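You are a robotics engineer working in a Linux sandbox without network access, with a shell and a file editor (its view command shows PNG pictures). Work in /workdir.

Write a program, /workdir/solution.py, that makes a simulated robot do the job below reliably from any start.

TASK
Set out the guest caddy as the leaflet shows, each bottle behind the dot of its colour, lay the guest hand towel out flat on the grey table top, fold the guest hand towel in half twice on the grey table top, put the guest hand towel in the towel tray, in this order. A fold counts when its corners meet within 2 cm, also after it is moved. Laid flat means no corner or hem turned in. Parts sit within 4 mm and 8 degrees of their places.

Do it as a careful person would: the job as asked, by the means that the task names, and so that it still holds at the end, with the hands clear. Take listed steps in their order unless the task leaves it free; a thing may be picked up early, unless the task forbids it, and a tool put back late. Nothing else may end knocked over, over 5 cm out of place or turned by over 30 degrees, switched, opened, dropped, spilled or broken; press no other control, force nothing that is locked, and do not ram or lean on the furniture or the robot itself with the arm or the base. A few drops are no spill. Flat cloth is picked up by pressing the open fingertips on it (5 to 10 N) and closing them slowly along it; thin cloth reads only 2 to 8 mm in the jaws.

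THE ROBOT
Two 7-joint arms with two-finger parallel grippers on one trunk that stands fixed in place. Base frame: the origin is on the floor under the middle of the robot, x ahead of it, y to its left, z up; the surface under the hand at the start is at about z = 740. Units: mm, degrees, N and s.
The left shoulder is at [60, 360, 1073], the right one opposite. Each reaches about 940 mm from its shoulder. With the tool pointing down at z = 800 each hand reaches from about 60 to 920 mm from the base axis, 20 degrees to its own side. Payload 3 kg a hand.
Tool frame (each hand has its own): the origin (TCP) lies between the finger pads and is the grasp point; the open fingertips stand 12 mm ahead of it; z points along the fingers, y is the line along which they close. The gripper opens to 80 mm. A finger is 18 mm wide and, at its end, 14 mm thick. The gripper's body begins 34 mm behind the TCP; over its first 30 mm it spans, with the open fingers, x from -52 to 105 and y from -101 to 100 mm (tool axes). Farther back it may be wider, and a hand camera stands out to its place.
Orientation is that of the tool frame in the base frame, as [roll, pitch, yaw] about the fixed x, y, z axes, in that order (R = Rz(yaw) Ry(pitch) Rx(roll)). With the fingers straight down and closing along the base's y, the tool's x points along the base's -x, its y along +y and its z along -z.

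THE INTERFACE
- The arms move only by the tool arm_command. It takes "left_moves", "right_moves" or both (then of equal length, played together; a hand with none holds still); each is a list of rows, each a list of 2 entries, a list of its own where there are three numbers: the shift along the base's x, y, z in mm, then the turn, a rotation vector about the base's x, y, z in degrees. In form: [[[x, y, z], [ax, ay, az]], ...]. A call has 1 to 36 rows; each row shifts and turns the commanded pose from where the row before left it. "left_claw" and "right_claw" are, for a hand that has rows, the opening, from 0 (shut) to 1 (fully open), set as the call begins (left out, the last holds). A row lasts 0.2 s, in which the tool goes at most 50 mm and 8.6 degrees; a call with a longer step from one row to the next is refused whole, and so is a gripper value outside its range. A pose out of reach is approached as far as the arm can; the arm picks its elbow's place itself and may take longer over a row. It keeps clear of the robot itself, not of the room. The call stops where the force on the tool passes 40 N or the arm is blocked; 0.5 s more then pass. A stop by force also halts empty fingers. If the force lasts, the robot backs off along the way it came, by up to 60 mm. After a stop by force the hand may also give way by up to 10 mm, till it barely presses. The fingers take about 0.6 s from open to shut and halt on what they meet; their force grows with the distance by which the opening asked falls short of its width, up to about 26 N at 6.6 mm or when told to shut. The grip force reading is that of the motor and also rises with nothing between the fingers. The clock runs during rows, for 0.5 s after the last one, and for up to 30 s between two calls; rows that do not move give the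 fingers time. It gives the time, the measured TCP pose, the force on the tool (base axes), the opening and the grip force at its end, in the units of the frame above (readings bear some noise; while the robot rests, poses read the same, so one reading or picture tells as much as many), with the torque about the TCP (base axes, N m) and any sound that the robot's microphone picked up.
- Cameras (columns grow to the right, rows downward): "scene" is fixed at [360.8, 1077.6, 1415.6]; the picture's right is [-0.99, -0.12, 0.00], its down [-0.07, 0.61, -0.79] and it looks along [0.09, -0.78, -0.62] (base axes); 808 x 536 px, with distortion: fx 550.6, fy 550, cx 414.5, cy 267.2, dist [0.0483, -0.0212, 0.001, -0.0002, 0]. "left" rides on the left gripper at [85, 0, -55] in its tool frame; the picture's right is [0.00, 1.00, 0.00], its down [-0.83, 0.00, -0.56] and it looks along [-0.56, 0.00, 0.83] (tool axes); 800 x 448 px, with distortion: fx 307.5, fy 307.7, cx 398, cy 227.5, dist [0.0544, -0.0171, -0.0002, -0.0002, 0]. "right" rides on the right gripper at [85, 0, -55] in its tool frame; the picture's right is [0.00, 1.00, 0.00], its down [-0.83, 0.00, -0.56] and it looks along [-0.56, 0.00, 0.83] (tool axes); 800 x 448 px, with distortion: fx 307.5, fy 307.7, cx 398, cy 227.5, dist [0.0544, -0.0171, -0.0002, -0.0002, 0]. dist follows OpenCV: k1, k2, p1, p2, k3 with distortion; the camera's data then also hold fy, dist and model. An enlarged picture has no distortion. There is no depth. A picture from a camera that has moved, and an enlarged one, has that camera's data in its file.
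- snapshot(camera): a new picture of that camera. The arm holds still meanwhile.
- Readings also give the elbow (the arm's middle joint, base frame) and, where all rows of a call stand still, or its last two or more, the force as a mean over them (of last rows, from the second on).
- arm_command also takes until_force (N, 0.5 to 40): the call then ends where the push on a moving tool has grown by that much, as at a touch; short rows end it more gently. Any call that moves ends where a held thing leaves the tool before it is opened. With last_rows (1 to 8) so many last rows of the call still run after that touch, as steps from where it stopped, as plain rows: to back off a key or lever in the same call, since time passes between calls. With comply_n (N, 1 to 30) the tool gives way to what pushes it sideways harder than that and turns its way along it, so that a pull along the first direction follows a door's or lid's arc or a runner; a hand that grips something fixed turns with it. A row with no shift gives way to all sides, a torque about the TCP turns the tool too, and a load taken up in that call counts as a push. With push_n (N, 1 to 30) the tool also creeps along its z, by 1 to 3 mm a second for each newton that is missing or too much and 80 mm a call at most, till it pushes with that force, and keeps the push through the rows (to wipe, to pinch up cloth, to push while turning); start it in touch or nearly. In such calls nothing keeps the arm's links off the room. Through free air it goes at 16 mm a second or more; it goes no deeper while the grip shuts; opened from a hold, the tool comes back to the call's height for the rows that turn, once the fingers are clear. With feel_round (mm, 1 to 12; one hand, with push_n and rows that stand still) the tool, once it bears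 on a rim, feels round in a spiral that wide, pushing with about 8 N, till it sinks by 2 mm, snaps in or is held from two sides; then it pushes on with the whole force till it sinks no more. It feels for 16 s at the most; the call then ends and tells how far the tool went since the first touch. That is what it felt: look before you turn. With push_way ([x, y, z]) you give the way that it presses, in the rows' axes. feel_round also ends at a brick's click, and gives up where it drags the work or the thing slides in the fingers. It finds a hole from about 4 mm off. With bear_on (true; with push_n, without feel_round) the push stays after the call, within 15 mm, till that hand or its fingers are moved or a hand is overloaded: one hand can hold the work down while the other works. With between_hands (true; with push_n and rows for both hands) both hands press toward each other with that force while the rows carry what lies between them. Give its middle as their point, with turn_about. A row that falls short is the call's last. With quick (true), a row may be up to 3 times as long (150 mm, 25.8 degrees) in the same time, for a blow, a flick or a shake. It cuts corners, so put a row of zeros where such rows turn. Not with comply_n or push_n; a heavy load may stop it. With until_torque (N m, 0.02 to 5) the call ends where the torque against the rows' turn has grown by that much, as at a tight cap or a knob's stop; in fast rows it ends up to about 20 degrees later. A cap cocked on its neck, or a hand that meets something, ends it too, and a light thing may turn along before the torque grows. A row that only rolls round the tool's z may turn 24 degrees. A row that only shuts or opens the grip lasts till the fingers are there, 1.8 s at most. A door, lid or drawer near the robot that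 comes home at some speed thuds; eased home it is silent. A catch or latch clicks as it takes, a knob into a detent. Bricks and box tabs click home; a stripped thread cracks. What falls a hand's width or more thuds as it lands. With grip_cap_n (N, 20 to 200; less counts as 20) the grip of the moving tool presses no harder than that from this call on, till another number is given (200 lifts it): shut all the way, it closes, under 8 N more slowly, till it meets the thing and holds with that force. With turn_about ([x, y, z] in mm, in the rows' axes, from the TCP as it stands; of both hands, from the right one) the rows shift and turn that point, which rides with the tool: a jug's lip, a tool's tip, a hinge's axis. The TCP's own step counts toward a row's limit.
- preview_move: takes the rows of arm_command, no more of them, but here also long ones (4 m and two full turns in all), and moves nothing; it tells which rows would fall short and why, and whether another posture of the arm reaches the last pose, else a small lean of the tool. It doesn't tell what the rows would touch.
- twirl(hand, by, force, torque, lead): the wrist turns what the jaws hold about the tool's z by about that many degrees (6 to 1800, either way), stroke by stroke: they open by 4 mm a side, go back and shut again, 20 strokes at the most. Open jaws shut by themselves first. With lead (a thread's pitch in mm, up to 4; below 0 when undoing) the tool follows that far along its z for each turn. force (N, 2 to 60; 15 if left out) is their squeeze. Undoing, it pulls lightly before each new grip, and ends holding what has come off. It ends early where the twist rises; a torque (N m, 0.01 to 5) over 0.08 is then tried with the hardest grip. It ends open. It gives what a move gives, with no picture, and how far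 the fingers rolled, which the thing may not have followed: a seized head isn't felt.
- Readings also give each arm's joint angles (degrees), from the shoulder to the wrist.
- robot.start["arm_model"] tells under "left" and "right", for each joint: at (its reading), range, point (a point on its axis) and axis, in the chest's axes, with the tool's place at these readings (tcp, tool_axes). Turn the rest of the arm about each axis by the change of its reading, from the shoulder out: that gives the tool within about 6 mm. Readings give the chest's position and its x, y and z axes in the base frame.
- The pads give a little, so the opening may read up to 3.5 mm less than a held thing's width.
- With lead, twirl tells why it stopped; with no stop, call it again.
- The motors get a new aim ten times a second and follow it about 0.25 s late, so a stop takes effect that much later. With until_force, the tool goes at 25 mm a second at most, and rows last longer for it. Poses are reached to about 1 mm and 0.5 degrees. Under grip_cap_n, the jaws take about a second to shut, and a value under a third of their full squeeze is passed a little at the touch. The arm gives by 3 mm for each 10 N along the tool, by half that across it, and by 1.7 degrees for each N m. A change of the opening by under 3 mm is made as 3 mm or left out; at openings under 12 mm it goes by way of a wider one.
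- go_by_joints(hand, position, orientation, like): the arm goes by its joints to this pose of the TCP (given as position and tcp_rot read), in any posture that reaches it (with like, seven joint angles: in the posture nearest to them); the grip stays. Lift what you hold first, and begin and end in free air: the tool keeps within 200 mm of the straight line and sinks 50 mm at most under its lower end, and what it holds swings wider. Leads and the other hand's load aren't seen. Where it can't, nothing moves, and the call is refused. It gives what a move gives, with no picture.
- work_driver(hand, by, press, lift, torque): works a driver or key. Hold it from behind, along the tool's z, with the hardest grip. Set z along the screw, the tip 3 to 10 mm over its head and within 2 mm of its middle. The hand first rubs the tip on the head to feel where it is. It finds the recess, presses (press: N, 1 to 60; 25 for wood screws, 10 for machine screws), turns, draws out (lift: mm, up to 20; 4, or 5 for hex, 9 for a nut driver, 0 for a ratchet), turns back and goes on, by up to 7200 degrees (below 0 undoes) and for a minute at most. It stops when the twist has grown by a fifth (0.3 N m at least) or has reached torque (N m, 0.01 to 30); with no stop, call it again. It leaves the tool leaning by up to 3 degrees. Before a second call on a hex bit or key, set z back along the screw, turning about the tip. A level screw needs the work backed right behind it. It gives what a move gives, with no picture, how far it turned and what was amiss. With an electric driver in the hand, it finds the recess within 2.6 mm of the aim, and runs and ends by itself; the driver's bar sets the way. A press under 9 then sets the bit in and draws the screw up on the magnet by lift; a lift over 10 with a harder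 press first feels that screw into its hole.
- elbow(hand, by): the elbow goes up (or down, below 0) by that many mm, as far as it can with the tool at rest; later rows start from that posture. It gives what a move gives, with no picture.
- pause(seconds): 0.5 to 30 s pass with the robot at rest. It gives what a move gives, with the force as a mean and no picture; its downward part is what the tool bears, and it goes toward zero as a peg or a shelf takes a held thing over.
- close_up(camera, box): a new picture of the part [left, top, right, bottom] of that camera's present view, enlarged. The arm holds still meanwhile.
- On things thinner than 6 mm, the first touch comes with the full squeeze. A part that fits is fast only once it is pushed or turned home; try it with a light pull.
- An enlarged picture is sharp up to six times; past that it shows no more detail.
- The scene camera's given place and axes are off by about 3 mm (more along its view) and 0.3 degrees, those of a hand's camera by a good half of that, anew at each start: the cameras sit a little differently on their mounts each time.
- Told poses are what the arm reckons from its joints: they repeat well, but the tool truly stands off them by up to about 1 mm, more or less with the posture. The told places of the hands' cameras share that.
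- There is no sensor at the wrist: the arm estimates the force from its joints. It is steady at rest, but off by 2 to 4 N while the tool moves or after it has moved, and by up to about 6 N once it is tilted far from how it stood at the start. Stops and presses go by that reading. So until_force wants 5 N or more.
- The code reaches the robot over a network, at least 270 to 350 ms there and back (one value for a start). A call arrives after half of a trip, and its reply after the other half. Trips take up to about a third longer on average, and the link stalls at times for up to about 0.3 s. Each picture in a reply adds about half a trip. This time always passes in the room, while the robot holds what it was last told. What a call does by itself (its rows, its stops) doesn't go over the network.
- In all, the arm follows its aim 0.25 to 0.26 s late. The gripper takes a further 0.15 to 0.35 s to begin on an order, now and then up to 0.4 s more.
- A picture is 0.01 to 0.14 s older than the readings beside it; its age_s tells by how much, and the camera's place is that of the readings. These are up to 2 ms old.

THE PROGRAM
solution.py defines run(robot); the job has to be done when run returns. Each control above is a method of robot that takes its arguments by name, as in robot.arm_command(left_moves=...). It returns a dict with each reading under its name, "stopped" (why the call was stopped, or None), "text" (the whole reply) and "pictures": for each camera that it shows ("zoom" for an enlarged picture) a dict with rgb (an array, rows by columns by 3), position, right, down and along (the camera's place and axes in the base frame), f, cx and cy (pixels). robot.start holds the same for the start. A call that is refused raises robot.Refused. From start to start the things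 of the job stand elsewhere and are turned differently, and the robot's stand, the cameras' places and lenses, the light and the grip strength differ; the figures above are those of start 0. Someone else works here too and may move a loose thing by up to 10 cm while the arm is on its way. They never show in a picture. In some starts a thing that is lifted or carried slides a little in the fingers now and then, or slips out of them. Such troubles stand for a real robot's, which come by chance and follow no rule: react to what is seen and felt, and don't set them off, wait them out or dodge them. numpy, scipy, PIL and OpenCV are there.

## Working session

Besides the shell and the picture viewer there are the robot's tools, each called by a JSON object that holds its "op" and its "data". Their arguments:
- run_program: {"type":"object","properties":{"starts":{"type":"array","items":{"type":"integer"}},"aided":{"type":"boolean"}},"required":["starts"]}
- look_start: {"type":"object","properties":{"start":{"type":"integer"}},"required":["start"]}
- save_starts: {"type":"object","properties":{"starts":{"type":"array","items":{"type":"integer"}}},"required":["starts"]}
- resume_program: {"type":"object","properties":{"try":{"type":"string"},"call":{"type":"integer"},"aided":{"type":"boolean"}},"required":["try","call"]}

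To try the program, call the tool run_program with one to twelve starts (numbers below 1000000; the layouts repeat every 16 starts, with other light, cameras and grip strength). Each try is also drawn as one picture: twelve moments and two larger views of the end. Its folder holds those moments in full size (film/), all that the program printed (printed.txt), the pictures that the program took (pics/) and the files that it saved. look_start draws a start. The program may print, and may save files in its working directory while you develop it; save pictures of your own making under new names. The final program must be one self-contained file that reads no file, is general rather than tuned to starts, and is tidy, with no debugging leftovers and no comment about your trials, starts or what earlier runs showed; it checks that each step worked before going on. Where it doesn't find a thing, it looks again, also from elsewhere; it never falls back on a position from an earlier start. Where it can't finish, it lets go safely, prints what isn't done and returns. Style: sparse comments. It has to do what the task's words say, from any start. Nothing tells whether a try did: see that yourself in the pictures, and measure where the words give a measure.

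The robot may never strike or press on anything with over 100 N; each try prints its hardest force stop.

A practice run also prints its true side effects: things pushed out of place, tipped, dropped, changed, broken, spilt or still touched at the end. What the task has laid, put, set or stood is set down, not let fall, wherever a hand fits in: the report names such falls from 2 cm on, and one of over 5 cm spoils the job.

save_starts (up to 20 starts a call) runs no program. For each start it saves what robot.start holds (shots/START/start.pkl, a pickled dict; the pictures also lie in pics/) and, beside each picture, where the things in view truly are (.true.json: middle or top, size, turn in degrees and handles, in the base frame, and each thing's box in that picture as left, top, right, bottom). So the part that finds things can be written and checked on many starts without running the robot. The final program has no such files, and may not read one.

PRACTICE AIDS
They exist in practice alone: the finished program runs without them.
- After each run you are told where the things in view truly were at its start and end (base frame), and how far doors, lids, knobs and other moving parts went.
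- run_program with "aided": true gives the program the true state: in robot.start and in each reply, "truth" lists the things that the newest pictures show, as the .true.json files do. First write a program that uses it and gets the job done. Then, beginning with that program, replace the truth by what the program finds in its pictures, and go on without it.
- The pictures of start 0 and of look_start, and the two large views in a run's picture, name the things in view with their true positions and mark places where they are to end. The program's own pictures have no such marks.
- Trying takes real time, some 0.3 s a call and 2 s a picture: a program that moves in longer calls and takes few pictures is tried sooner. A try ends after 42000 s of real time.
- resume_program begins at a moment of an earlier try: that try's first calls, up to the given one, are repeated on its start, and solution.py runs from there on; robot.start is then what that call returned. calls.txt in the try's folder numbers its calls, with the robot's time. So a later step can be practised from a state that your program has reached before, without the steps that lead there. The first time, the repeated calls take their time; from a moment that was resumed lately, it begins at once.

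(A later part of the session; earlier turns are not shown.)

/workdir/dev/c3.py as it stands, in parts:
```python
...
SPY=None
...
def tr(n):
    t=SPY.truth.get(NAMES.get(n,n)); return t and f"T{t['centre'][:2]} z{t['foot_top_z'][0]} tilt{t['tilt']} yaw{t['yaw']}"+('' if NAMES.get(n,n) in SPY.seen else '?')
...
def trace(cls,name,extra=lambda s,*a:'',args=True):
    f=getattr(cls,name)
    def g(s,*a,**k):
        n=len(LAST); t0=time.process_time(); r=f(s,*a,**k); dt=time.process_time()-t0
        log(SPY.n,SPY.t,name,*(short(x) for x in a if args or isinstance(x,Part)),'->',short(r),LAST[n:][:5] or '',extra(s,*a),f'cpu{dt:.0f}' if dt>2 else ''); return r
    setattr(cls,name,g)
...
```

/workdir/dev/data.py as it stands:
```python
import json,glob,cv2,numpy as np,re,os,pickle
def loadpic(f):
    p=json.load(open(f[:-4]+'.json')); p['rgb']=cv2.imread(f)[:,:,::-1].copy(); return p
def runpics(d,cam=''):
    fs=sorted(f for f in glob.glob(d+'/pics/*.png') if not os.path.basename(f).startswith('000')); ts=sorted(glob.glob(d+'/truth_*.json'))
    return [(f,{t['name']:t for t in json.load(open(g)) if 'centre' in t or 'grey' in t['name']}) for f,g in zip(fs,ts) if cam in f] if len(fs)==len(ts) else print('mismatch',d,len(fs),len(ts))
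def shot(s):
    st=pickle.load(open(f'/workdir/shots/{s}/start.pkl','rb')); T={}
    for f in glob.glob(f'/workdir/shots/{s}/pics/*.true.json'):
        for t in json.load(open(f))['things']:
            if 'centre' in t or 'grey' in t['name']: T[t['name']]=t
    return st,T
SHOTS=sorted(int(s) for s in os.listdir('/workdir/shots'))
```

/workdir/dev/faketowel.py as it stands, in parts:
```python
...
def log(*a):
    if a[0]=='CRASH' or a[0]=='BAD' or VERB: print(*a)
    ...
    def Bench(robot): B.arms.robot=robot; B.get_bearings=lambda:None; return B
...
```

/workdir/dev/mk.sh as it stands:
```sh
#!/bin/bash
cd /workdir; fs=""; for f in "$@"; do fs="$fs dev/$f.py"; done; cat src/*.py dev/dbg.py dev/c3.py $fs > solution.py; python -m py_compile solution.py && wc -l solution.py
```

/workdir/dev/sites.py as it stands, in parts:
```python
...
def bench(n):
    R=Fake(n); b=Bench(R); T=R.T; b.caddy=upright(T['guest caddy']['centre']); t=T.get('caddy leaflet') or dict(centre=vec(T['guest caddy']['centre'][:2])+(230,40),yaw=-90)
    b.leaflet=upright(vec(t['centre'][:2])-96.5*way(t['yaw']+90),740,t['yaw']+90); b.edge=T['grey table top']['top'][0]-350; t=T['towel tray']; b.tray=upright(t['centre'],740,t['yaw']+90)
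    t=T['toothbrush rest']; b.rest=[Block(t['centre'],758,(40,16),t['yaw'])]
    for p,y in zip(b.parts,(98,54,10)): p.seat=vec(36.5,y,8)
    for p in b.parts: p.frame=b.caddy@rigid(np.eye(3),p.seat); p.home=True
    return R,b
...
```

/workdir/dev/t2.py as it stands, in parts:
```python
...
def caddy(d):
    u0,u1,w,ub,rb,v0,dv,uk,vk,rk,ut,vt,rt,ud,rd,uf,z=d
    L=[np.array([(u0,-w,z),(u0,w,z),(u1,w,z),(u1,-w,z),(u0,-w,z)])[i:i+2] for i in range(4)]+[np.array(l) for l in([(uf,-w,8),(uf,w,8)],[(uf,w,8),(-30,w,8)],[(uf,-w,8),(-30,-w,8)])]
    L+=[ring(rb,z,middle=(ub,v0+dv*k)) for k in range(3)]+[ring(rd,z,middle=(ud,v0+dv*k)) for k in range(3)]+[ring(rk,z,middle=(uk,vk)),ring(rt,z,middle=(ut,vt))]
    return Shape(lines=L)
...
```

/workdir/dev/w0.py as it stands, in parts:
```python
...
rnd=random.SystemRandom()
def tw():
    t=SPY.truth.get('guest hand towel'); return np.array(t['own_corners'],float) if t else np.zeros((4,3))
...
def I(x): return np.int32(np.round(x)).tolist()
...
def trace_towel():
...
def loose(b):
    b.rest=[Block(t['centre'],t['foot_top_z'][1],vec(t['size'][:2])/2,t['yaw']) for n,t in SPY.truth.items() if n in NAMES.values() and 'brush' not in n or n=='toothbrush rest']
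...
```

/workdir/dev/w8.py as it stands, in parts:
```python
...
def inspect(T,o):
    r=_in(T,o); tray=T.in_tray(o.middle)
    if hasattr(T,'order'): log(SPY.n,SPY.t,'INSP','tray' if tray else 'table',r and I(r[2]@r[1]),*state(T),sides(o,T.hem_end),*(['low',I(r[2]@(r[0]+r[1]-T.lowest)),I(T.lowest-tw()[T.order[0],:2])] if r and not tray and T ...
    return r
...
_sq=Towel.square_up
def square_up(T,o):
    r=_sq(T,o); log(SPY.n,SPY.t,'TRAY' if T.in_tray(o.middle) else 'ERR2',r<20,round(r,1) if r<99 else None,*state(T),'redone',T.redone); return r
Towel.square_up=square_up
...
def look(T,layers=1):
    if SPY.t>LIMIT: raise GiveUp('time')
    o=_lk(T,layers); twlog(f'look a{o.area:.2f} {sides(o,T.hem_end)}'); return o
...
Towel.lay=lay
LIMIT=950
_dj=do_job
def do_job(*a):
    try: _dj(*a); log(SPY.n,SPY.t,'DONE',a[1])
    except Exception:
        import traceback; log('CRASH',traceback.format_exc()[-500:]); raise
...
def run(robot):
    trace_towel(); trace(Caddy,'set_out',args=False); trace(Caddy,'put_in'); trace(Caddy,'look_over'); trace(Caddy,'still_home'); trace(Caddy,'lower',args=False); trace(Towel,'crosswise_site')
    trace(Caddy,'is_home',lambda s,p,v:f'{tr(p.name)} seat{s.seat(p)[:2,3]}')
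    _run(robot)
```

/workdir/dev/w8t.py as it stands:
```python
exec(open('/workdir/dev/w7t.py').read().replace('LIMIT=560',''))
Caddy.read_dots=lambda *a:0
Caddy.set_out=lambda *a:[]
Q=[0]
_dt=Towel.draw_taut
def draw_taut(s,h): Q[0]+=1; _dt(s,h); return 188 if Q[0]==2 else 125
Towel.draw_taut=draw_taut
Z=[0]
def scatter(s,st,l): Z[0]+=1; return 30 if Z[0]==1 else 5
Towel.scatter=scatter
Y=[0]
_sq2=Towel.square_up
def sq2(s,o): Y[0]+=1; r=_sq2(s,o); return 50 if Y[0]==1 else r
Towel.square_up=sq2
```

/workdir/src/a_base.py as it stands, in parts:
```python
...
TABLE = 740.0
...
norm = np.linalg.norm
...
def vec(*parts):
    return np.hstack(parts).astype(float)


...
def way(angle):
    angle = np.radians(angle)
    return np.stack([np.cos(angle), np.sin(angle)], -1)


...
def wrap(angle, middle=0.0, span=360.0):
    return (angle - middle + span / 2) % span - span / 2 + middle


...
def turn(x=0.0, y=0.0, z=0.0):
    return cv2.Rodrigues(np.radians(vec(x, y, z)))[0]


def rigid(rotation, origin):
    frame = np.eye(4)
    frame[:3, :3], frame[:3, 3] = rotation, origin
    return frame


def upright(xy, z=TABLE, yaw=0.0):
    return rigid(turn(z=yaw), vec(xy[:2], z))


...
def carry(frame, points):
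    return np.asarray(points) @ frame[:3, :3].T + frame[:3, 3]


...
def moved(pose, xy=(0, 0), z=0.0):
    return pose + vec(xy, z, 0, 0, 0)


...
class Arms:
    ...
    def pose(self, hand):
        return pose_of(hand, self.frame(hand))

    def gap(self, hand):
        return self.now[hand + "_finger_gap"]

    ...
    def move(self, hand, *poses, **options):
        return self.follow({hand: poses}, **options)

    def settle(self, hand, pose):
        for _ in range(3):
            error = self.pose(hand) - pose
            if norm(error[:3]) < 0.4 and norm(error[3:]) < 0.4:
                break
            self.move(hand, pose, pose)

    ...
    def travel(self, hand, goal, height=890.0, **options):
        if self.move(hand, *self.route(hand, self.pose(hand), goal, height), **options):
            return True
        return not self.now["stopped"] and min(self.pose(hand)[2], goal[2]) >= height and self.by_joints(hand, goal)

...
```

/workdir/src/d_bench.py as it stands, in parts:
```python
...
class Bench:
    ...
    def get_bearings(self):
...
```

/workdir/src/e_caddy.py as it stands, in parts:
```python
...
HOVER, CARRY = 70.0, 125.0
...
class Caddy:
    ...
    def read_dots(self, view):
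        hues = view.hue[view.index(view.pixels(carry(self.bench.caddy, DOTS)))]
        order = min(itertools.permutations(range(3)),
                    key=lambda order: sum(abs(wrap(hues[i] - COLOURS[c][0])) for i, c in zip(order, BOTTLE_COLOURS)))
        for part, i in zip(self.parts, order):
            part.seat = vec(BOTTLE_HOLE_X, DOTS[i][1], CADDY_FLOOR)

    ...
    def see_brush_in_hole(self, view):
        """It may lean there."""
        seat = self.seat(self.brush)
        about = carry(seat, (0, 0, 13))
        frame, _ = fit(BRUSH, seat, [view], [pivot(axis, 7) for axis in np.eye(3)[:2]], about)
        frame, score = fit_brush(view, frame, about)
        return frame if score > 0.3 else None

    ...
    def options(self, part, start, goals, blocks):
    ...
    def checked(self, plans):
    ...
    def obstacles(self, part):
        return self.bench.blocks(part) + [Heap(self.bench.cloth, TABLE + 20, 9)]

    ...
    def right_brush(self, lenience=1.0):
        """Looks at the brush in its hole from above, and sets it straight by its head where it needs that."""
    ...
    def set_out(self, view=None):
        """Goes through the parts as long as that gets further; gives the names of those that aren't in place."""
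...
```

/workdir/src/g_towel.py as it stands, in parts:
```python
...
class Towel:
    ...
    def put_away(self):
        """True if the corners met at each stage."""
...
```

```bash
cd /workdir; sed -i 's/return frame if score > 0.3 else None/return frame if score > 0.25 else None/' src/e_caddy.py
python - <<'E'
s=open('/workdir/dev/w8.py').read()
s=s.replace(",*(['low',I(r[2]@(r[0]+r[1]-T.lowest)),I(T.lowest-tw()[T.order[0],:2])] if r and not tray and T.lowest is not None else []))",",*(['low',I(r[2]@(r[0]+r[1]-LOW[0])),I(LOW[0]-tw()[T.order[0],:2])] if r and LOW[0] is not None else [])); LOW[0]=None")
s=s.replace("def square_up(T,o):\n    r=_sq(T,o);","LOW=[None]\ndef square_up(T,o,low=None):\n    LOW[0]=low; r=_sq(T,o,low);")
s=s.replace("trace(Caddy,'look_over'); trace(Caddy,'still_home'); trace(Caddy,'lower',args=False);","trace(Caddy,'look_over'); trace(Caddy,'plan',args=False); trace(Caddy,'see_brush_in_hole',lambda s,v:bt(s),False);")
s=s.replace("LIMIT=950","""LIMIT=950
def bt(s):
    t,c=SPY.truth.get('guest toothbrush'),SPY.truth['guest caddy']; F=upright(c['centre'],TABLE,c['yaw']+90)
    return t and f"true{(carry(np.linalg.inv(F),t['centre'])[:2]-(36.6,-98)).round()} z{t['foot_top_z'][0]} tilt{t['tilt']} yaw{I(wrap(t['yaw']-c['yaw']))} caddy{c['centre'][:2]} est{s.bench.caddy[:2,3]}"
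""")
open('/workdir/dev/w8.py','w').write(s)
open('/workdir/dev/w9.py','w').write('''
LIMIT=620
def brushloop(robot):
    trace(Caddy,'set_out',args=False); trace(Caddy,'put_in'); trace(Caddy,'plan',args=False); trace(Caddy,'see_brush_in_hole',lambda s,v:bt(s),False)
    trace(Caddy,'is_home',lambda s,p,v:f'{tr(p.name)} seat{s.seat(p)[:2,3]}')
    b=Bench(robot); C=Caddy(b); v=b.get_bearings(); C.read_dots(v); br=C.brush; A=b.arms
    C.set_out(v)
    fg,fl=Caddy.grasp,Caddy.let_go
    def grasp(s,p,h,pose):
        r=fg(s,p,h,pose); b.eyes.look(h); log('    gripped',r,A.gap(h),I(A.pose(h)-vec(s.seat(br)[:3,3],0,0,0)),bt(s)); return r
    def let_go(s,h):
        b.eyes.look(h); log('    placed',I(A.pose(h)-vec(s.seat(br)[:3,3],0,0,0)),I(A.now[h+'_contact_force']),bt(s)); fl(s,h)
    Caddy.grasp,Caddy.let_go=grasp,let_go
    while SPY.t<LIMIT+60 and br.home:
        seat=C.seat(br); yaw=rnd.choice([45,-45,90,180,20,0]); R=turn(*(rnd.choice([3,5])*way(rnd.uniform(0,360)))); ab=carry(seat,(0,0,13))
        goal=rigid(R,ab-R@ab)@seat@upright((0,0),0,yaw); log('PERTURB',yaw,np.degrees(R[:2,2]))
        plan=C.checked(C.options(br,br.frame,[goal],C.obstacles(br)))
        if plan and A.travel(plan.hand,moved(plan.pick,z=HOVER)) and fg(C,br,plan.hand,plan.pick):
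            A.move(plan.hand,moved(plan.pick,z=2),moved(plan.place,z=2),step=5); A.settle(plan.hand,plan.place); fl(C,plan.hand)
        C.right_brush()
@guarded
def run(robot):
    y=[t for t in robot.start['truth'] if t['name']=='towel tray']; y=vec(y[0]['centre'][:2]) if y else vec(0,0)
    if any(norm(y-p)<12 for p in ((488,505),(449,557),(603,386),(592,119))): return brushloop(robot)
    trace_towel()
    b=Bench(robot); b.get_bearings(); loose(b); T=Towel(b)
    try:
        while 1: r=T.put_away(); log(SPY.n,SPY.t,'DONE',r); T.redone=0; T.shunned=[]
    except GiveUp as e: log('GIVEUP',e)
''')
s=open('/workdir/dev/w8t.py').read().replace("def sq2(s,o): Y[0]+=1; r=_sq2(s,o)","def sq2(s,o,l=None): Y[0]+=1; r=_sq2(s,o,l)"); open('/workdir/dev/w8t.py','w').write(s)
E
cd dev; timeout 400 python faketowel.py w0.py,w8.py,w8t.py 1 -v 2>&1 | tail -22 | cut -c1-200; cat fake.py | head -40
```

```text
BAD ['transfer', 'transfer', 'carry'] left [748.2 361.4 786.  -96.    0.    0. ] 606 -51
274 0.0 transfer -> True   
276 0.0 look a0.23 [197, 146, 197, 147] [[790, 274, 743], [816, 423, 743], [613, 459, 743], [587, 310, 743]] 1 750
277  gauge l 4 ([-2, -22], [1, 1]) truth low..top [[9, 4, 3]]
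277 0.0 INSP tray [3, 23] [[-206, 0, 3], [-206, -152, 3], [0, -152, 3]] 256 [197, 146, 197, 147]
BAD ['square_up', 'take_corner', 'pinch'] left [777.9 385.  786.2 -10.2   0.2   1.1] 635 33
286 0.0 pinch -> True  L4/1 d44 gap[11] [([22.8, 23.9], 0)] pitch[0] at[[778, 385]] 
BAD ['square_up', 'square_up', 'release'] left [773.7 361.9 786.8 -10.2   0.2   1.1] 630 35
290 0.0 look a0.23 [197, 146, 197, 147] [[790, 274, 743], [816, 423, 743], [613, 459, 743], [587, 310, 743]] 1 750
291  gauge l 4 ([-2, -14], [1, 1]) truth low..top [[10, 4, 3]]
291 0.0 INSP tray [3, 15] [[-206, 0, 3], [-206, -152, 3], [0, -152, 3]] 256 [197, 146, 197, 147]
291 0.0 TRAY True 14.3 [[-206, 0, 3], [-206, -152, 3], [0, -152, 3]] 256 redone 2
CRASH ace(Caddy,'see_brush_in_hole',lambda s,v:bt(s),False); trace(Towel,'crosswise_site')
                                                                                                                                                                                  ~~^^^
  File "w8.py", line 31, in bt
    t,c=SPY.truth.get('guest toothbrush'),SPY.truth['guest caddy']; F=upright(c['centre'],TABLE,c['yaw']+90)
                                          ~~~~~~~~~^^^^^^^^^^^^^^^
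KeyError: 'guest caddy'

Stopped: 'guest caddy'
Done.
  t 1005
# kinematic stand-in: catches Python errors and shows the plans
import sys,copy; sys.path.insert(0,'/workdir/dev')
from data import *
for f in sorted(glob.glob('/workdir/src/*.py')): exec(compile(open(f).read(),f,'exec'))
np.set_printoptions(suppress=True,precision=0,linewidth=200)
from layouts import things
NAMES={'green bottle':'guest shampoo bottle','yellow bottle':'guest conditioner bottle','pink bottle':'guest lotion bottle','beaker':'guest beaker','toothbrush':'guest toothbrush','soap dish':'guest soap dish','soap':'guest soap'}
def truthframe(t):
    if 'brush' in t['name'] and t['tilt']>45:
        e=vec(way(t['yaw']-90),0); return rigid(lying(t['yaw']-90),vec(t['centre'][:2],757)-84*e)
    return upright(t['centre'],t['foot_top_z'][0],t['yaw']+90)
class Fake:
    class Refused(Exception): pass
    def __init__(s,n):
        s.start=shot(n)[0]; s.now={k:v for k,v in s.start.items() if k!='pictures'}; s.T={}; s.t=0; s.F={}; s.held={}
        for k in range(n%16,48,16): s.T.update(things(k))
    def frame(s,h): return rigid(Rotation.from_euler('xyz',s.now[h+'_tcp_rot'],degrees=True).as_matrix(),s.now[h+'_position'])
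    def arm_command(s,**k):
        s.now=dict(s.now,stopped=None)
        for h in HANDS:
            if h+'_moves' not in k: continue
            F=s.frame(h); assert 0<len(k[h+'_moves'])<=36; s.t+=1+.2*len(k[h+'_moves'])
            if h+'_claw' in k:
                assert 0<=k[h+'_claw']<=1; s.now[h+'_finger_gap']=80*k[h+'_claw']; s.held.pop(h,None)
                if k[h+'_claw']==0:
                    s.now[h+'_finger_gap']=11
                    for p in s.parts:
                        if p.name in s.F and p.block(s.F[p.name]).distance(F[None,:3,3])<22 and p is s.cur: s.held[h]=p,np.linalg.inv(F)@s.F[p.name]; s.now[h+'_finger_gap']=p.width
            for d,r in k[h+'_moves']:
                assert norm(d)<=50 and norm(r)<=8.6,(d,r); F=rigid(turn(*r)@F[:3,:3],F[:3,3]+d)
            s.now[h+'_position']=F[:3,3].tolist(); s.now[h+'_tcp_rot']=Rotation.from_matrix(F[:3,:3]).as_euler('xyz',degrees=True).tolist()
            if h in s.held:
                G=F@s.held[h][1]; G[2,3]=max(G[2,3],745.7 if G[2,2]<.7 else 740); s.F[s.held[h][0].name]=G
        return s.now
    def go_by_joints(s,**k): return s.now
    def preview_move(s,**k): return {'text':'every row is in reach'}
    def snapshot(s,camera):
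        p=dict(s.start['pictures'][camera]); F0=rigid(Rotation.from_euler('xyz',s.start[camera+'_tcp_rot'],degrees=True).as_matrix(),s.start[camera+'_position']); M=s.frame(camera)@np.linalg.inv(F0)
        p['position']=carry(M,p['position'])
        for a in('right','down','along'): p[a]=M[:3,:3]@p[a]
```

```bash
cd /workdir/dev; sed -n '40,$p' fake.py; timeout 500 python fake.py 3 14 2>&1 | tail -30 | cut -c1-200
```

```text
        for a in('right','down','along'): p[a]=M[:3,:3]@p[a]
        return {'pictures':{camera:p}}
if __name__=='__main__':
  _fit,_search=fit,search
  for n in map(int,sys.argv[1:]):
    fit,search=_fit,_search
    R=Fake(n); b=Bench(R); R.parts=b.parts; T=R.T; R.F={p.name:truthframe(T[NAMES[p.name]]) for p in b.parts if NAMES[p.name] in T}
    for h in 'right','left': b.spot_cloth(b.eyes.first[h]); cl=b.cloth if h=='right' else np.vstack([cl,b.cloth])
    b.cloth=cl; b.spot_cloth=lambda v:0
    def fit(shape,F,views,fr,about=None):
        for p in b.parts:
            if p.shape is shape: return R.F[p.name],.8
        return F,.8
    def search(shape,views,spots,z,rots,fr,least=0,tries=0):
        if shape is CADDY: return [(.8,1,upright(T['guest caddy']['centre']))]
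        if shape is LEAFLET: t=T.get('caddy leaflet'); return [(.8,1,upright(vec(t['centre'][:2])-96.5*way(t['yaw']+90),740,t['yaw']+90))] if t else []
        if shape is TABLE_EDGE: return [(.8,1,upright((T['grey table top']['top'][0]-350,0)))]
        if shape is TRAY: t=T['towel tray']; return [(.8,1,upright(t['centre'],740,t['yaw']+90))]
        return [(.8,1,R.F[p.name]) for p in b.parts if p.shape is shape and p.name in R.F]
    Shape.matches=lambda *a:1
    c=Caddy(b); f=c.plan; [setattr(p,'seat',vec(36.5,y,8)) for p,y in zip(b.parts,(98,54,10))]
    def plan(p):
        R.cur=p; t0=time.time(); pl,d=f(p)
        if not pl or pl.cost>55 or not d or pl.hand=='left': print('  ',p.name,d,pl and (round(pl.cost),pl.hand,pl.pick,pl.place),round(time.time()-t0))
        return pl,d
    import time; c.plan=plan; print(n); print('  =>',c.set_out(b.get_bearings()),round(R.t))
3
   toothbrush False (83, 'right', array([ 344., -256.,  766.,   55.,   -9.,  -12.]), array([436., -88., 755.,  60.,  -8., -13.])) 3
  => ['toothbrush'] 663
14
   toothbrush False (91, 'right', array([ 287., -192.,  767.,   90.,    0.,  -30.]), array([318., 142., 756.,  90.,  -0., -30.])) 3
  => ['toothbrush'] 693
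```

```bash
cd /workdir/dev; sed -i 's/    Shape.matches=lambda \*a:1/    Shape.matches=lambda *a:1; fit_brush=lambda v,f,a:(f,.5)/' fake.py; timeout 500 python fake.py 3 14 15 5 2>&1 | tail -30 | cut -c1-200; cd ..; dev/mk.sh w0 w8 w9; cp -r src src_032
```

```text
3
   toothbrush False (83, 'right', array([ 344., -256.,  766.,   55.,   -9.,  -12.]), array([436., -88., 755.,  60.,  -8., -13.])) 3
  => [] 276
14
   toothbrush False (91, 'right', array([ 287., -192.,  767.,   90.,    0.,  -30.]), array([318., 142., 756.,  90.,  -0., -30.])) 3
  => [] 303
15
   toothbrush False (80, 'right', array([ 394., -321.,  766.,   68.,   -6.,  -14.]), array([ 486., -551.,  755.,   60.,   -8.,  -13.])) 2
  => [] 274
5
Traceback (most recent call last):
  File "/workdir/dev/fake.py", line 65, in <module>
    import time; c.plan=plan; print(n); print('  =>',c.set_out(b.get_bearings()),round(R.t))
                                                               ~~~~~~~~~~~~~~^^
  File "/workdir/src/d_bench.py", line 121, in get_bearings
    raise GiveUp("the table's edge isn't found")
GiveUp: the table's edge isn't found
2479 solution.py
```

{"op": "run_program", "data": {"starts": [147,158,159,149,144,145,146,150,151,153,154,155], "aided": true}}

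```text
start 147: the program ran to its end; ended at 698 s after 404 calls; force stops 1, the hardest at 40 N; side effects: none; picture: runs/032_start147/film.png
truly, at the start (base frame, mm): guest shampoo bottle middle [403.0, -168.0, 786.0], turned -92.0 degrees; guest conditioner bottle middle [491.0, -310.0, 786.0], turned -75.0 degrees; guest lotion bottle middle [489.0, -104.0, 786.0], turned 80.0 degrees; guest beaker middle [482.0, -374.0, 783.0], turned 179.0 degrees; guest soap dish middle [374.0, -439.0, 748.0], turned 0.0 degrees; guest soap middle [457.0, -239.0, 751.0], turned -39.0 degrees; guest toothbrush middle [331.0, -274.0, 761.0], turned -35.0 degrees; guest hand towel middle [467.0, 102.0, 761.0], its own corners [[466.0, 32.0, 743.0], [560.0, 66.0, 743.0], [583.0, 159.0, 743.0], [339.0, 221.0, 748.0]], 30% lying open; grey table top top [638.0, 100.0, 740.0], turned -90.0 degrees; caddy leaflet middle [802.0, -173.0, 873.0], turned -92.0 degrees; guest caddy middle [592.0, -260.0, 757.0], turned -90.0 degrees; toothbrush rest middle [345.0, -255.0, 749.0], turned -125.0 degrees; towel tray middle [488.0, 505.0, 757.0], turned -81.0 degrees
truly, at the end (base frame, mm): guest shampoo bottle middle [627.0, -162.0, 794.0], turned -92.0 degrees; guest conditioner bottle middle [628.0, -206.0, 794.0], turned -74.0 degrees; guest lotion bottle middle [628.0, -249.0, 794.0], turned 80.0 degrees; guest beaker middle [623.0, -307.0, 791.0], turned -180.0 degrees; guest soap dish middle [555.0, -195.0, 756.0], turned 90.0 degrees; guest soap middle [555.0, -195.0, 764.0], turned -89.0 degrees; guest toothbrush middle [630.0, -358.0, 832.0], turned -89.0 degrees; guest hand towel middle [467.0, 102.0, 761.0], its own corners [[466.0, 32.0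, 743.0], [560.0, 66.0, 743.0], [583.0, 159.0, 743.0], [339.0, 221.0, 748.0]], 30% lying open; grey table top top [638.0, 100.0, 740.0], turned -90.0 degrees; guest caddy middle [592.0, -260.0, 757.0], turned -90.0 degrees; caddy leaflet middle [802.0, -173.0, 873.0], turned -92.0 degrees; toothbrush rest middle [346.0, -255.0, 749.0], turned -125.0 degrees

start 158: the program ran to its end; ended at 0 s after 0 calls; force stops 0; side effects: none; picture: runs/032_start158/film.png
truly, at the start (base frame, mm): guest shampoo bottle middle [348.0, -100.0, 786.0], turned -17.0 degrees; guest conditioner bottle middle [383.0, -300.0, 786.0], turned -146.0 degrees; guest lotion bottle middle [438.0, -33.0, 786.0], turned 175.0 degrees; guest beaker middle [305.0, -399.0, 783.0], turned -75.0 degrees; guest soap dish middle [352.0, -14.0, 748.0], turned -147.0 degrees; guest soap middle [342.0, -167.0, 751.0], turned 94.0 degrees; guest toothbrush middle [287.0, -214.0, 761.0], turned 0.0 degrees; guest hand towel middle [445.0, 213.0, 761.0], its own corners [[448.0, 145.0, 743.0], [541.0, 188.0, 743.0], [555.0, 268.0, 743.0], [309.0, 320.0, 748.0]], 30% lying open; grey table top top [588.0, 150.0, 740.0], turned -90.0 degrees; towel tray top [449.0, 557.0, 746.0], turned -61.0 degrees; caddy leaflet middle [765.0, -162.0, 873.0], turned -89.0 degrees; guest caddy middle [542.0, -210.0, 757.0], turned -90.0 degrees; towel tray middle [449.0, 557.0, 757.0], turned -61.0 degrees
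truly, at the end (base frame, mm): guest shampoo bottle middle [348.0, -100.0, 786.0], turned -17.0 degrees; guest conditioner bottle middle [383.0, -300.0, 786.0], turned -146.0 degrees; guest lotion bottle middle [438.0, -33.0, 786.0], turned 175.0 degrees; guest beaker middle [305.0, -399.0, 783.0], turned -75.0 degrees; guest soap dish middle [352.0, -14.0, 748.0], turned -147.0 degrees; guest soap middle [342.0, -167.0, 751.0], turned 94.0 degrees; guest toothbrush middle [287.0, -214.0, 761.0], turned 0.0 degrees; guest hand towel middle [445.0, 213.0, 761.0], its own corners [[448.0, 145.0, 743.0], [541.0, 188.0, 743.0], [555.0, 268.0, 743.0], [309.0, 320.0, 748.0]], 30% lying open; grey table top top [588.0, 150.0, 740.0], turned -90.0 degrees; towel tray top [449.0, 557.0, 746.0], turned -61.0 degrees; caddy leaflet middle [765.0, -162.0, 873.0], turned -89.0 degrees; guest caddy middle [542.0, -210.0, 757.0], turned -90.0 degrees; towel tray middle [449.0, 557.0, 757.0], turned -61.0 degrees

start 159: the program ran to its end; ended at 0 s after 0 calls; force stops 0; side effects: none; picture: runs/032_start159/film.png
truly, at the start (base frame, mm): guest shampoo bottle middle [452.0, -221.0, 786.0], turned -100.0 degrees; guest conditioner bottle middle [542.0, -414.0, 786.0], turned 167.0 degrees; guest lotion bottle middle [504.0, -252.0, 786.0], turned -80.0 degrees; guest beaker middle [585.0, -556.0, 783.0], turned -105.0 degrees; guest soap dish middle [419.0, -100.0, 748.0], turned -96.0 degrees; guest soap middle [491.0, -342.0, 751.0], turned 104.0 degrees; guest toothbrush middle [386.0, -341.0, 761.0], turned -22.0 degrees; guest hand towel middle [552.0, 33.0, 762.0], its own corners [[577.0, -32.0, 743.0], [651.0, 31.0, 743.0], [640.0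, 127.0, 743.0], [397.0, 107.0, 745.0]], 28% lying open; grey table top top [688.0, 50.0, 740.0], turned -90.0 degrees; towel tray top [603.0, 386.0, 746.0], turned -61.0 degrees; toothbrush rest middle [396.0, -319.0, 749.0], turned -112.0 degrees; guest caddy middle [642.0, -310.0, 757.0], turned -90.0 degrees; towel tray middle [603.0, 386.0, 757.0], turned -61.0 degrees; caddy leaflet middle [860.0, -284.0, 873.0], turned -100.0 degrees
truly, at the end (base frame, mm): guest shampoo bottle middle [452.0, -221.0, 786.0], turned -100.0 degrees; guest conditioner bottle middle [542.0, -414.0, 786.0], turned 167.0 degrees; guest lotion bottle middle [504.0, -252.0, 786.0], turned -80.0 degrees; guest beaker middle [585.0, -556.0, 783.0], turned -105.0 degrees; guest soap dish middle [419.0, -100.0, 748.0], turned -96.0 degrees; guest soap middle [491.0, -342.0, 751.0], turned 104.0 degrees; guest toothbrush middle [386.0, -341.0, 761.0], turned -22.0 degrees; guest hand towel middle [552.0, 33.0, 762.0], its own corners [[577.0, -32.0, 743.0], [651.0, 31.0, 743.0], [640.0, 127.0, 743.0], [397.0, 107.0, 745.0]], 28% lying open; grey table top top [688.0, 50.0, 740.0], turned -90.0 degrees; towel tray top [603.0, 386.0, 746.0], turned -61.0 degrees; toothbrush rest middle [396.0, -319.0, 749.0], turned -112.0 degrees; guest caddy middle [642.0, -310.0, 757.0], turned -90.0 degrees; towel tray middle [603.0, 386.0, 757.0], turned -61.0 degrees; caddy leaflet middle [860.0, -284.0, 873.0], turned -100.0 degrees

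start 149: the program ran to its end; ended at 0 s after 0 calls; force stops 0; side effects: none; picture: runs/032_start149/film.png
truly, at the start (base frame, mm): guest shampoo bottle middle [492.0, -516.0, 786.0], turned -79.0 degrees; guest conditioner bottle middle [552.0, -568.0, 786.0], turned -55.0 degrees; guest lotion bottle middle [561.0, -480.0, 786.0], turned -120.0 degrees; guest beaker middle [618.0, -748.0, 783.0], turned 58.0 degrees; guest soap dish middle [461.0, -425.0, 748.0], turned -48.0 degrees; guest soap middle [629.0, -357.0, 751.0], turned -159.0 degrees; guest toothbrush middle [439.0, -574.0, 761.0], turned 0.0 degrees; guest hand towel middle [586.0, -165.0, 762.0], its own corners [[618.0, -229.0, 743.0], [684.0, -155.0, 743.0], [655.0, -57.0, 743.0], [412.0, -122.0, 750.0]], 31% lying open; grey table top top [738.0, -200.0, 740.0], turned -90.0 degrees; towel tray top [592.0, 119.0, 746.0], turned -115.0 degrees; towel tray middle [592.0, 119.0, 757.0], turned -115.0 degrees; toothbrush rest middle [440.0, -550.0, 749.0], turned -90.0 degrees
truly, at the end (base frame, mm): guest shampoo bottle middle [492.0, -516.0, 786.0], turned -79.0 degrees; guest conditioner bottle middle [552.0, -568.0, 786.0], turned -55.0 degrees; guest lotion bottle middle [561.0, -480.0, 786.0], turned -120.0 degrees; guest beaker middle [618.0, -748.0, 783.0], turned 58.0 degrees; guest soap dish middle [461.0, -425.0, 748.0], turned -48.0 degrees; guest soap middle [629.0, -357.0, 751.0], turned -159.0 degrees; guest toothbrush middle [439.0, -574.0, 761.0], turned 0.0 degrees; guest hand towel middle [586.0, -165.0, 762.0], its own corners [[618.0, -229.0, 743.0], [684.0, -155.0, 743.0], [655.0, -57.0, 743.0], [412.0, -122.0, 750.0]], 31% lying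 open; grey table top top [738.0, -200.0, 740.0], turned -90.0 degrees; towel tray top [592.0, 119.0, 746.0], turned -115.0 degrees; towel tray middle [592.0, 119.0, 757.0], turned -115.0 degrees; toothbrush rest middle [440.0, -550.0, 749.0], turned -90.0 degrees

start 144: the program ran to its end; ended at 0 s after 0 calls; force stops 0; side effects: none; picture: runs/032_start144/film.png
truly, at the start (base frame, mm): guest shampoo bottle middle [392.0, -57.0, 786.0], turned -105.0 degrees; guest conditioner bottle middle [401.0, -124.0, 786.0], turned -81.0 degrees; guest lotion bottle middle [530.0, 4.0, 786.0], turned 49.0 degrees; guest beaker middle [419.0, -332.0, 783.0], turned 76.0 degrees; guest soap dish middle [416.0, -207.0, 748.0], turned -90.0 degrees; guest soap middle [389.0, 15.0, 751.0], turned -128.0 degrees; guest toothbrush middle [327.0, -206.0, 761.0], turned -6.0 degrees; guest hand towel middle [465.0, 258.0, 761.0], its own corners [[486.0, 194.0, 743.0], [562.0, 260.0, 743.0], [552.0, 345.0, 743.0], [307.0, 329.0, 744.0]], 29% lying open; grey table top top [638.0, 200.0, 740.0], turned -90.0 degrees; towel tray top [495.0, 592.0, 746.0], turned -86.0 degrees; toothbrush rest middle [331.0, -182.0, 749.0], turned -96.0 degrees; guest caddy middle [592.0, -160.0, 757.0], turned -90.0 degrees; towel tray middle [495.0, 592.0, 757.0], turned -86.0 degrees
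truly, at the end (base frame, mm): guest shampoo bottle middle [392.0, -57.0, 786.0], turned -105.0 degrees; guest conditioner bottle middle [401.0, -124.0, 786.0], turned -81.0 degrees; guest lotion bottle middle [530.0, 4.0, 786.0], turned 49.0 degrees; guest beaker middle [419.0, -332.0, 783.0], turned 76.0 degrees; guest soap dish middle [416.0, -207.0, 748.0], turned -90.0 degrees; guest soap middle [389.0, 15.0, 751.0], turned -128.0 degrees; guest toothbrush middle [327.0, -206.0, 761.0], turned -6.0 degrees; guest hand towel middle [465.0, 258.0, 761.0], its own corners [[486.0, 194.0, 743.0], [562.0, 260.0, 743.0], [552.0, 345.0, 743.0], [307.0, 329.0, 744.0]], 29% lying open; grey table top top [638.0, 200.0, 740.0], turned -90.0 degrees; towel tray top [495.0, 592.0, 746.0], turned -86.0 degrees; toothbrush rest middle [331.0, -182.0, 749.0], turned -96.0 degrees; guest caddy middle [592.0, -160.0, 757.0], turned -90.0 degrees; towel tray middle [495.0, 592.0, 757.0], turned -86.0 degrees

start 145: the program ran to its end; ended at 0 s after 0 calls; force stops 0; side effects: none; picture: runs/032_start145/film.png
truly, at the start (base frame, mm): guest shampoo bottle middle [536.0, -304.0, 786.0], turned -77.0 degrees; guest conditioner bottle middle [527.0, -399.0, 786.0], turned -119.0 degrees; guest lotion bottle middle [709.0, -120.0, 786.0], turned 60.0 degrees; guest beaker middle [669.0, -528.0, 783.0], turned -93.0 degrees; guest soap dish middle [504.0, -160.0, 748.0], turned -106.0 degrees; guest soap middle [586.0, -470.0, 751.0], turned -98.0 degrees; guest toothbrush middle [471.0, -354.0, 761.0], turned 4.0 degrees; guest hand towel middle [665.0, 56.0, 762.0], its own corners [[708.0, -6.0, 743.0], [769.0, 61.0, 743.0], [714.0,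 187.0, 743.0], [489.0, 79.0, 751.0]], 32% lying open; grey table top top [738.0, 0.0, 740.0], turned -90.0 degrees; towel tray top [702.0, 367.0, 746.0], turned -100.0 degrees; toothbrush rest middle [470.0, -330.0, 749.0], turned -86.0 degrees; towel tray middle [702.0, 367.0, 757.0], turned -100.0 degrees; guest caddy middle [692.0, -360.0, 757.0], turned -90.0 degrees
truly, at the end (base frame, mm): guest shampoo bottle middle [536.0, -304.0, 786.0], turned -77.0 degrees; guest conditioner bottle middle [527.0, -399.0, 786.0], turned -119.0 degrees; guest lotion bottle middle [709.0, -120.0, 786.0], turned 60.0 degrees; guest beaker middle [669.0, -528.0, 783.0], turned -93.0 degrees; guest soap dish middle [504.0, -160.0, 748.0], turned -106.0 degrees; guest soap middle [586.0, -470.0, 751.0], turned -98.0 degrees; guest toothbrush middle [471.0, -354.0, 761.0], turned 4.0 degrees; guest hand towel middle [665.0, 56.0, 762.0], its own corners [[708.0, -6.0, 743.0], [769.0, 61.0, 743.0], [714.0, 187.0, 743.0], [489.0, 79.0, 751.0]], 32% lying open; grey table top top [738.0, 0.0, 740.0], turned -90.0 degrees; towel tray top [702.0, 367.0, 746.0], turned -100.0 degrees; toothbrush rest middle [470.0, -330.0, 749.0], turned -86.0 degrees; towel tray middle [702.0, 367.0, 757.0], turned -100.0 degrees; guest caddy middle [692.0, -360.0, 757.0], turned -90.0 degrees

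start 146: the program ran to its end; ended at 0 s after 0 calls; force stops 0; side effects: none; picture: runs/032_start146/film.png
truly, at the start (base frame, mm): guest shampoo bottle middle [456.0, -272.0, 786.0], turned -75.0 degrees; guest conditioner bottle middle [504.0, -356.0, 786.0], turned -73.0 degrees; guest lotion bottle middle [627.0, -190.0, 786.0], turned 150.0 degrees; guest beaker middle [405.0, -534.0, 783.0], turned -145.0 degrees; guest soap dish middle [499.0, -125.0, 748.0], turned 168.0 degrees; guest soap middle [524.0, -474.0, 751.0], turned 98.0 degrees; guest toothbrush middle [399.0, -397.0, 761.0], turned 2.0 degrees; guest hand towel middle [534.0, -11.0, 763.0], its own corners [[572.0, -74.0, 743.0], [634.0, 4.0, 743.0], [595.0, 107.0, 743.0], [361.0, 25.0, 748.0]], 31% lying open; grey table top top [688.0, 0.0, 740.0], turned -90.0 degrees; towel tray top [576.0, 376.0, 746.0], turned -85.0 degrees; toothbrush rest middle [400.0, -373.0, 749.0], turned -88.0 degrees; towel tray middle [576.0, 376.0, 757.0], turned -85.0 degrees; guest caddy middle [642.0, -360.0, 757.0], turned -90.0 degrees
truly, at the end (base frame, mm): guest shampoo bottle middle [456.0, -272.0, 786.0], turned -75.0 degrees; guest conditioner bottle middle [504.0, -356.0, 786.0], turned -73.0 degrees; guest lotion bottle middle [627.0, -190.0, 786.0], turned 150.0 degrees; guest beaker middle [405.0, -534.0, 783.0], turned -145.0 degrees; guest soap dish middle [499.0, -125.0, 748.0], turned 168.0 degrees; guest soap middle [524.0, -474.0, 751.0], turned 98.0 degrees; guest toothbrush middle [399.0, -397.0, 761.0], turned 2.0 degrees; guest hand towel middle [534.0, -11.0, 763.0], its own corners [[572.0, -74.0, 743.0], [634.0, 4.0, 743.0], [595.0, 107.0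, 743.0], [361.0, 25.0, 748.0]], 31% lying open; grey table top top [688.0, 0.0, 740.0], turned -90.0 degrees; towel tray top [576.0, 376.0, 746.0], turned -85.0 degrees; toothbrush rest middle [400.0, -373.0, 749.0], turned -88.0 degrees; towel tray middle [576.0, 376.0, 757.0], turned -85.0 degrees; guest caddy middle [642.0, -360.0, 757.0], turned -90.0 degrees

start 150: the program ran to its end; ended at 0 s after 0 calls; force stops 0; side effects: none; picture: runs/032_start150/film.png
truly, at the start (base frame, mm): guest shampoo bottle middle [527.0, -347.0, 786.0], turned -116.0 degrees; guest conditioner bottle middle [572.0, -422.0, 786.0], turned -62.0 degrees; guest lotion bottle middle [544.0, -259.0, 786.0], turned -116.0 degrees; guest beaker middle [485.0, -512.0, 783.0], turned -132.0 degrees; guest soap dish middle [505.0, -194.0, 748.0], turned -174.0 degrees; guest soap middle [613.0, -581.0, 751.0], turned -149.0 degrees; guest toothbrush middle [460.0, -369.0, 761.0], turned 8.0 degrees; guest hand towel middle [559.0, 25.0, 762.0], its own corners [[569.0, -43.0, 743.0], [658.0, 7.0, 743.0], [660.0, 98.0, 743.0], [413.0, 118.0, 752.0]], 30% lying open; grey table top top [738.0, 0.0, 740.0], turned -90.0 degrees; towel tray top [644.0, 352.0, 746.0], turned -68.0 degrees; toothbrush rest middle [458.0, -345.0, 749.0], turned -82.0 degrees; towel tray middle [644.0, 352.0, 757.0], turned -68.0 degrees; guest caddy middle [692.0, -360.0, 757.0], turned -90.0 degrees
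truly, at the end (base frame, mm): guest shampoo bottle middle [527.0, -347.0, 786.0], turned -116.0 degrees; guest conditioner bottle middle [572.0, -422.0, 786.0], turned -62.0 degrees; guest lotion bottle middle [544.0, -259.0, 786.0], turned -116.0 degrees; guest beaker middle [485.0, -512.0, 783.0], turned -132.0 degrees; guest soap dish middle [505.0, -194.0, 748.0], turned -174.0 degrees; guest soap middle [613.0, -581.0, 751.0], turned -149.0 degrees; guest toothbrush middle [460.0, -369.0, 761.0], turned 8.0 degrees; guest hand towel middle [559.0, 25.0, 762.0], its own corners [[569.0, -43.0, 743.0], [658.0, 7.0, 743.0], [660.0, 98.0, 743.0], [413.0, 118.0, 752.0]], 30% lying open; grey table top top [738.0, 0.0, 740.0], turned -90.0 degrees; towel tray top [644.0, 352.0, 746.0], turned -68.0 degrees; toothbrush rest middle [458.0, -345.0, 749.0], turned -82.0 degrees; towel tray middle [644.0, 352.0, 757.0], turned -68.0 degrees; guest caddy middle [692.0, -360.0, 757.0], turned -90.0 degrees

start 151: the program ran to its end; ended at 0 s after 0 calls; force stops 0; side effects: none; picture: runs/032_start151/film.png
truly, at the start (base frame, mm): guest shampoo bottle middle [517.0, -238.0, 786.0], turned -74.0 degrees; guest conditioner bottle middle [457.0, -206.0, 786.0], turned -107.0 degrees; guest lotion bottle middle [632.0, -84.0, 786.0], turned -81.0 degrees; guest beaker middle [518.0, -423.0, 783.0], turned -135.0 degrees; guest soap dish middle [443.0, -84.0, 748.0], turned -19.0 degrees; guest soap middle [459.0, -317.0, 751.0], turned -97.0 degrees; guest toothbrush middle [390.0, -254.0, 761.0], turned 3.0 degrees; guest hand towel middle [560.0, 168.0, 761.0], its own corners [[583.0, 101.0, 743.0], [658.0, 165.0, 743.0], [643.0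, 267.0, 743.0], [400.0, 240.0, 750.0]], 31% lying open; grey table top top [688.0, 100.0, 740.0], turned -90.0 degrees; towel tray top [634.0, 421.0, 746.0], turned -79.0 degrees; guest caddy middle [642.0, -260.0, 757.0], turned -90.0 degrees; towel tray middle [634.0, 421.0, 757.0], turned -79.0 degrees; toothbrush rest middle [390.0, -230.0, 749.0], turned -87.0 degrees; caddy leaflet middle [878.0, -207.0, 873.0], turned -90.0 degrees
truly, at the end (base frame, mm): guest shampoo bottle middle [517.0, -238.0, 786.0], turned -74.0 degrees; guest conditioner bottle middle [457.0, -206.0, 786.0], turned -107.0 degrees; guest lotion bottle middle [632.0, -84.0, 786.0], turned -81.0 degrees; guest beaker middle [518.0, -423.0, 783.0], turned -135.0 degrees; guest soap dish middle [443.0, -84.0, 748.0], turned -19.0 degrees; guest soap middle [459.0, -317.0, 751.0], turned -97.0 degrees; guest toothbrush middle [390.0, -254.0, 761.0], turned 3.0 degrees; guest hand towel middle [560.0, 168.0, 761.0], its own corners [[583.0, 101.0, 743.0], [658.0, 165.0, 743.0], [643.0, 267.0, 743.0], [400.0, 240.0, 750.0]], 31% lying open; grey table top top [688.0, 100.0, 740.0], turned -90.0 degrees; towel tray top [634.0, 421.0, 746.0], turned -79.0 degrees; guest caddy middle [642.0, -260.0, 757.0], turned -90.0 degrees; towel tray middle [634.0, 421.0, 757.0], turned -79.0 degrees; toothbrush rest middle [390.0, -230.0, 749.0], turned -87.0 degrees; caddy leaflet middle [878.0, -207.0, 873.0], turned -90.0 degrees

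start 153: the program ran to its end; ended at 0 s after 0 calls; force stops 0; side effects: none; picture: runs/032_start153/film.png
truly, at the start (base frame, mm): guest shampoo bottle middle [537.0, -326.0, 786.0], turned -88.0 degrees; guest conditioner bottle middle [518.0, -406.0, 786.0], turned -104.0 degrees; guest lotion bottle middle [649.0, -196.0, 786.0], turned -76.0 degrees; guest beaker middle [404.0, -519.0, 783.0], turned -141.0 degrees; guest soap dish middle [461.0, -320.0, 748.0], turned -79.0 degrees; guest soap middle [451.0, -432.0, 751.0], turned -84.0 degrees; guest toothbrush middle [380.0, -381.0, 761.0], turned -10.0 degrees; guest hand towel middle [541.0, -5.0, 762.0], its own corners [[577.0, -67.0, 743.0], [646.0, 13.0, 743.0], [619.0, 90.0, 743.0], [368.0, 38.0, 750.0]], 31% lying open; grey table top top [688.0, 0.0, 740.0], turned -90.0 degrees; towel tray top [629.0, 373.0, 746.0], turned -69.0 degrees; guest caddy middle [642.0, -360.0, 757.0], turned -90.0 degrees; toothbrush rest middle [385.0, -357.0, 749.0], turned -100.0 degrees; caddy leaflet middle [885.0, -298.0, 873.0], turned -94.0 degrees; towel tray middle [629.0, 373.0, 757.0], turned -69.0 degrees
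truly, at the end (base frame, mm): guest shampoo bottle middle [537.0, -326.0, 786.0], turned -88.0 degrees; guest conditioner bottle middle [518.0, -406.0, 786.0], turned -104.0 degrees; guest lotion bottle middle [649.0, -196.0, 786.0], turned -76.0 degrees; guest beaker middle [404.0, -519.0, 783.0], turned -141.0 degrees; guest soap dish middle [461.0, -320.0, 748.0], turned -79.0 degrees; guest soap middle [451.0, -432.0, 751.0], turned -84.0 degrees; guest toothbrush middle [380.0, -381.0, 761.0], turned -10.0 degrees; guest hand towel middle [541.0, -5.0, 762.0], its own corners [[577.0, -67.0, 743.0], [646.0, 13.0, 743.0], [619.0, 90.0, 743.0], [368.0, 38.0, 750.0]], 31% lying open; grey table top top [688.0, 0.0, 740.0], turned -90.0 degrees; towel tray top [629.0, 373.0, 746.0], turned -69.0 degrees; guest caddy middle [642.0, -360.0, 757.0], turned -90.0 degrees; toothbrush rest middle [385.0, -357.0, 749.0], turned -100.0 degrees; caddy leaflet middle [885.0, -298.0, 873.0], turned -94.0 degrees; towel tray middle [629.0, 373.0, 757.0], turned -69.0 degrees

start 154: the program ran to its end; ended at 0 s after 0 calls; force stops 0; side effects: none; picture: runs/032_start154/film.png
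truly, at the start (base frame, mm): guest shampoo bottle middle [525.0, -312.0, 786.0], turned -56.0 degrees; guest conditioner bottle middle [574.0, -410.0, 786.0], turned -112.0 degrees; guest lotion bottle middle [462.0, -221.0, 786.0], turned 67.0 degrees; guest beaker middle [473.0, -513.0, 783.0], turned -128.0 degrees; guest soap dish middle [558.0, -151.0, 748.0], turned 177.0 degrees; guest soap middle [648.0, -562.0, 751.0], turned -40.0 degrees; guest toothbrush middle [443.0, -365.0, 761.0], turned -14.0 degrees; guest hand towel middle [576.0, -14.0, 762.0], its own corners [[592.0, -81.0, 743.0], [677.0, -26.0, 743.0], [666.0, 76.0, 743.0], [423.0, 66.0, 747.0]], 29% lying open; grey table top top [738.0, 0.0, 740.0], turned -90.0 degrees; towel tray top [710.0, 375.0, 746.0], turned -68.0 degrees; guest caddy middle [692.0, -360.0, 757.0], turned -90.0 degrees; toothbrush rest middle [450.0, -342.0, 749.0], turned -104.0 degrees; towel tray middle [710.0, 375.0, 757.0], turned -68.0 degrees; caddy leaflet middle [965.0, -326.0, 873.0], turned -90.0 degrees
truly, at the end (base frame, mm): guest shampoo bottle middle [525.0, -312.0, 786.0], turned -56.0 degrees; guest conditioner bottle middle [574.0, -410.0, 786.0], turned -112.0 degrees; guest lotion bottle middle [462.0, -221.0, 786.0], turned 67.0 degrees; guest beaker middle [473.0, -513.0, 783.0], turned -128.0 degrees; guest soap dish middle [558.0, -151.0, 748.0], turned 177.0 degrees; guest soap middle [648.0, -562.0, 751.0], turned -40.0 degrees; guest toothbrush middle [443.0, -365.0, 761.0], turned -14.0 degrees; guest hand towel middle [576.0, -14.0, 762.0], its own corners [[592.0, -81.0, 743.0], [677.0, -26.0, 743.0], [666.0, 76.0, 743.0], [423.0, 66.0, 747.0]], 29% lying open; grey table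 top top [738.0, 0.0, 740.0], turned -90.0 degrees; towel tray top [710.0, 375.0, 746.0], turned -68.0 degrees; guest caddy middle [692.0, -360.0, 757.0], turned -90.0 degrees; toothbrush rest middle [450.0, -342.0, 749.0], turned -104.0 degrees; towel tray middle [710.0, 375.0, 757.0], turned -68.0 degrees; caddy leaflet middle [965.0, -326.0, 873.0], turned -90.0 degrees

start 155: the program ran to its end; ended at 0 s after 0 calls; force stops 0; side effects: none; picture: runs/032_start155/film.png
truly, at the start (base frame, mm): guest shampoo bottle middle [463.0, -386.0, 786.0], turned -68.0 degrees; guest conditioner bottle middle [537.0, -498.0, 786.0], turned 90.0 degrees; guest lotion bottle middle [633.0, -244.0, 786.0], turned -102.0 degrees; guest beaker middle [435.0, -598.0, 783.0], turned -54.0 degrees; guest soap dish middle [478.0, -240.0, 748.0], turned -113.0 degrees; guest soap middle [613.0, -631.0, 751.0], turned 162.0 degrees; guest toothbrush middle [398.0, -417.0, 761.0], turned -5.0 degrees; guest hand towel middle [600.0, -21.0, 762.0], its own corners [[631.0, -81.0, 743.0], [697.0, -11.0, 743.0], [682.0, 72.0, 743.0], [441.0, 40.0, 752.0]], 29% lying open; grey table top top [688.0, -50.0, 740.0], turned -90.0 degrees; towel tray top [575.0, 300.0, 746.0], turned -113.0 degrees; towel tray middle [575.0, 300.0, 757.0], turned -113.0 degrees; toothbrush rest middle [401.0, -393.0, 749.0], turned -95.0 degrees; guest caddy middle [642.0, -410.0, 757.0], turned -90.0 degrees
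truly, at the end (base frame, mm): guest shampoo bottle middle [463.0, -386.0, 786.0], turned -68.0 degrees; guest conditioner bottle middle [537.0, -498.0, 786.0], turned 90.0 degrees; guest lotion bottle middle [633.0, -244.0, 786.0], turned -102.0 degrees; guest beaker middle [435.0, -598.0, 783.0], turned -54.0 degrees; guest soap dish middle [478.0, -240.0, 748.0], turned -113.0 degrees; guest soap middle [613.0, -631.0, 751.0], turned 162.0 degrees; guest toothbrush middle [398.0, -417.0, 761.0], turned -5.0 degrees; guest hand towel middle [600.0, -21.0, 762.0], its own corners [[631.0, -81.0, 743.0], [697.0, -11.0, 743.0], [682.0, 72.0, 743.0], [441.0, 40.0, 752.0]], 29% lying open; grey table top top [688.0, -50.0, 740.0], turned -90.0 degrees; towel tray top [575.0, 300.0, 746.0], turned -113.0 degrees; towel tray middle [575.0, 300.0, 757.0], turned -113.0 degrees; toothbrush rest middle [401.0, -393.0, 749.0], turned -95.0 degrees; guest caddy middle [642.0, -410.0, 757.0], turned -90.0 degrees
```

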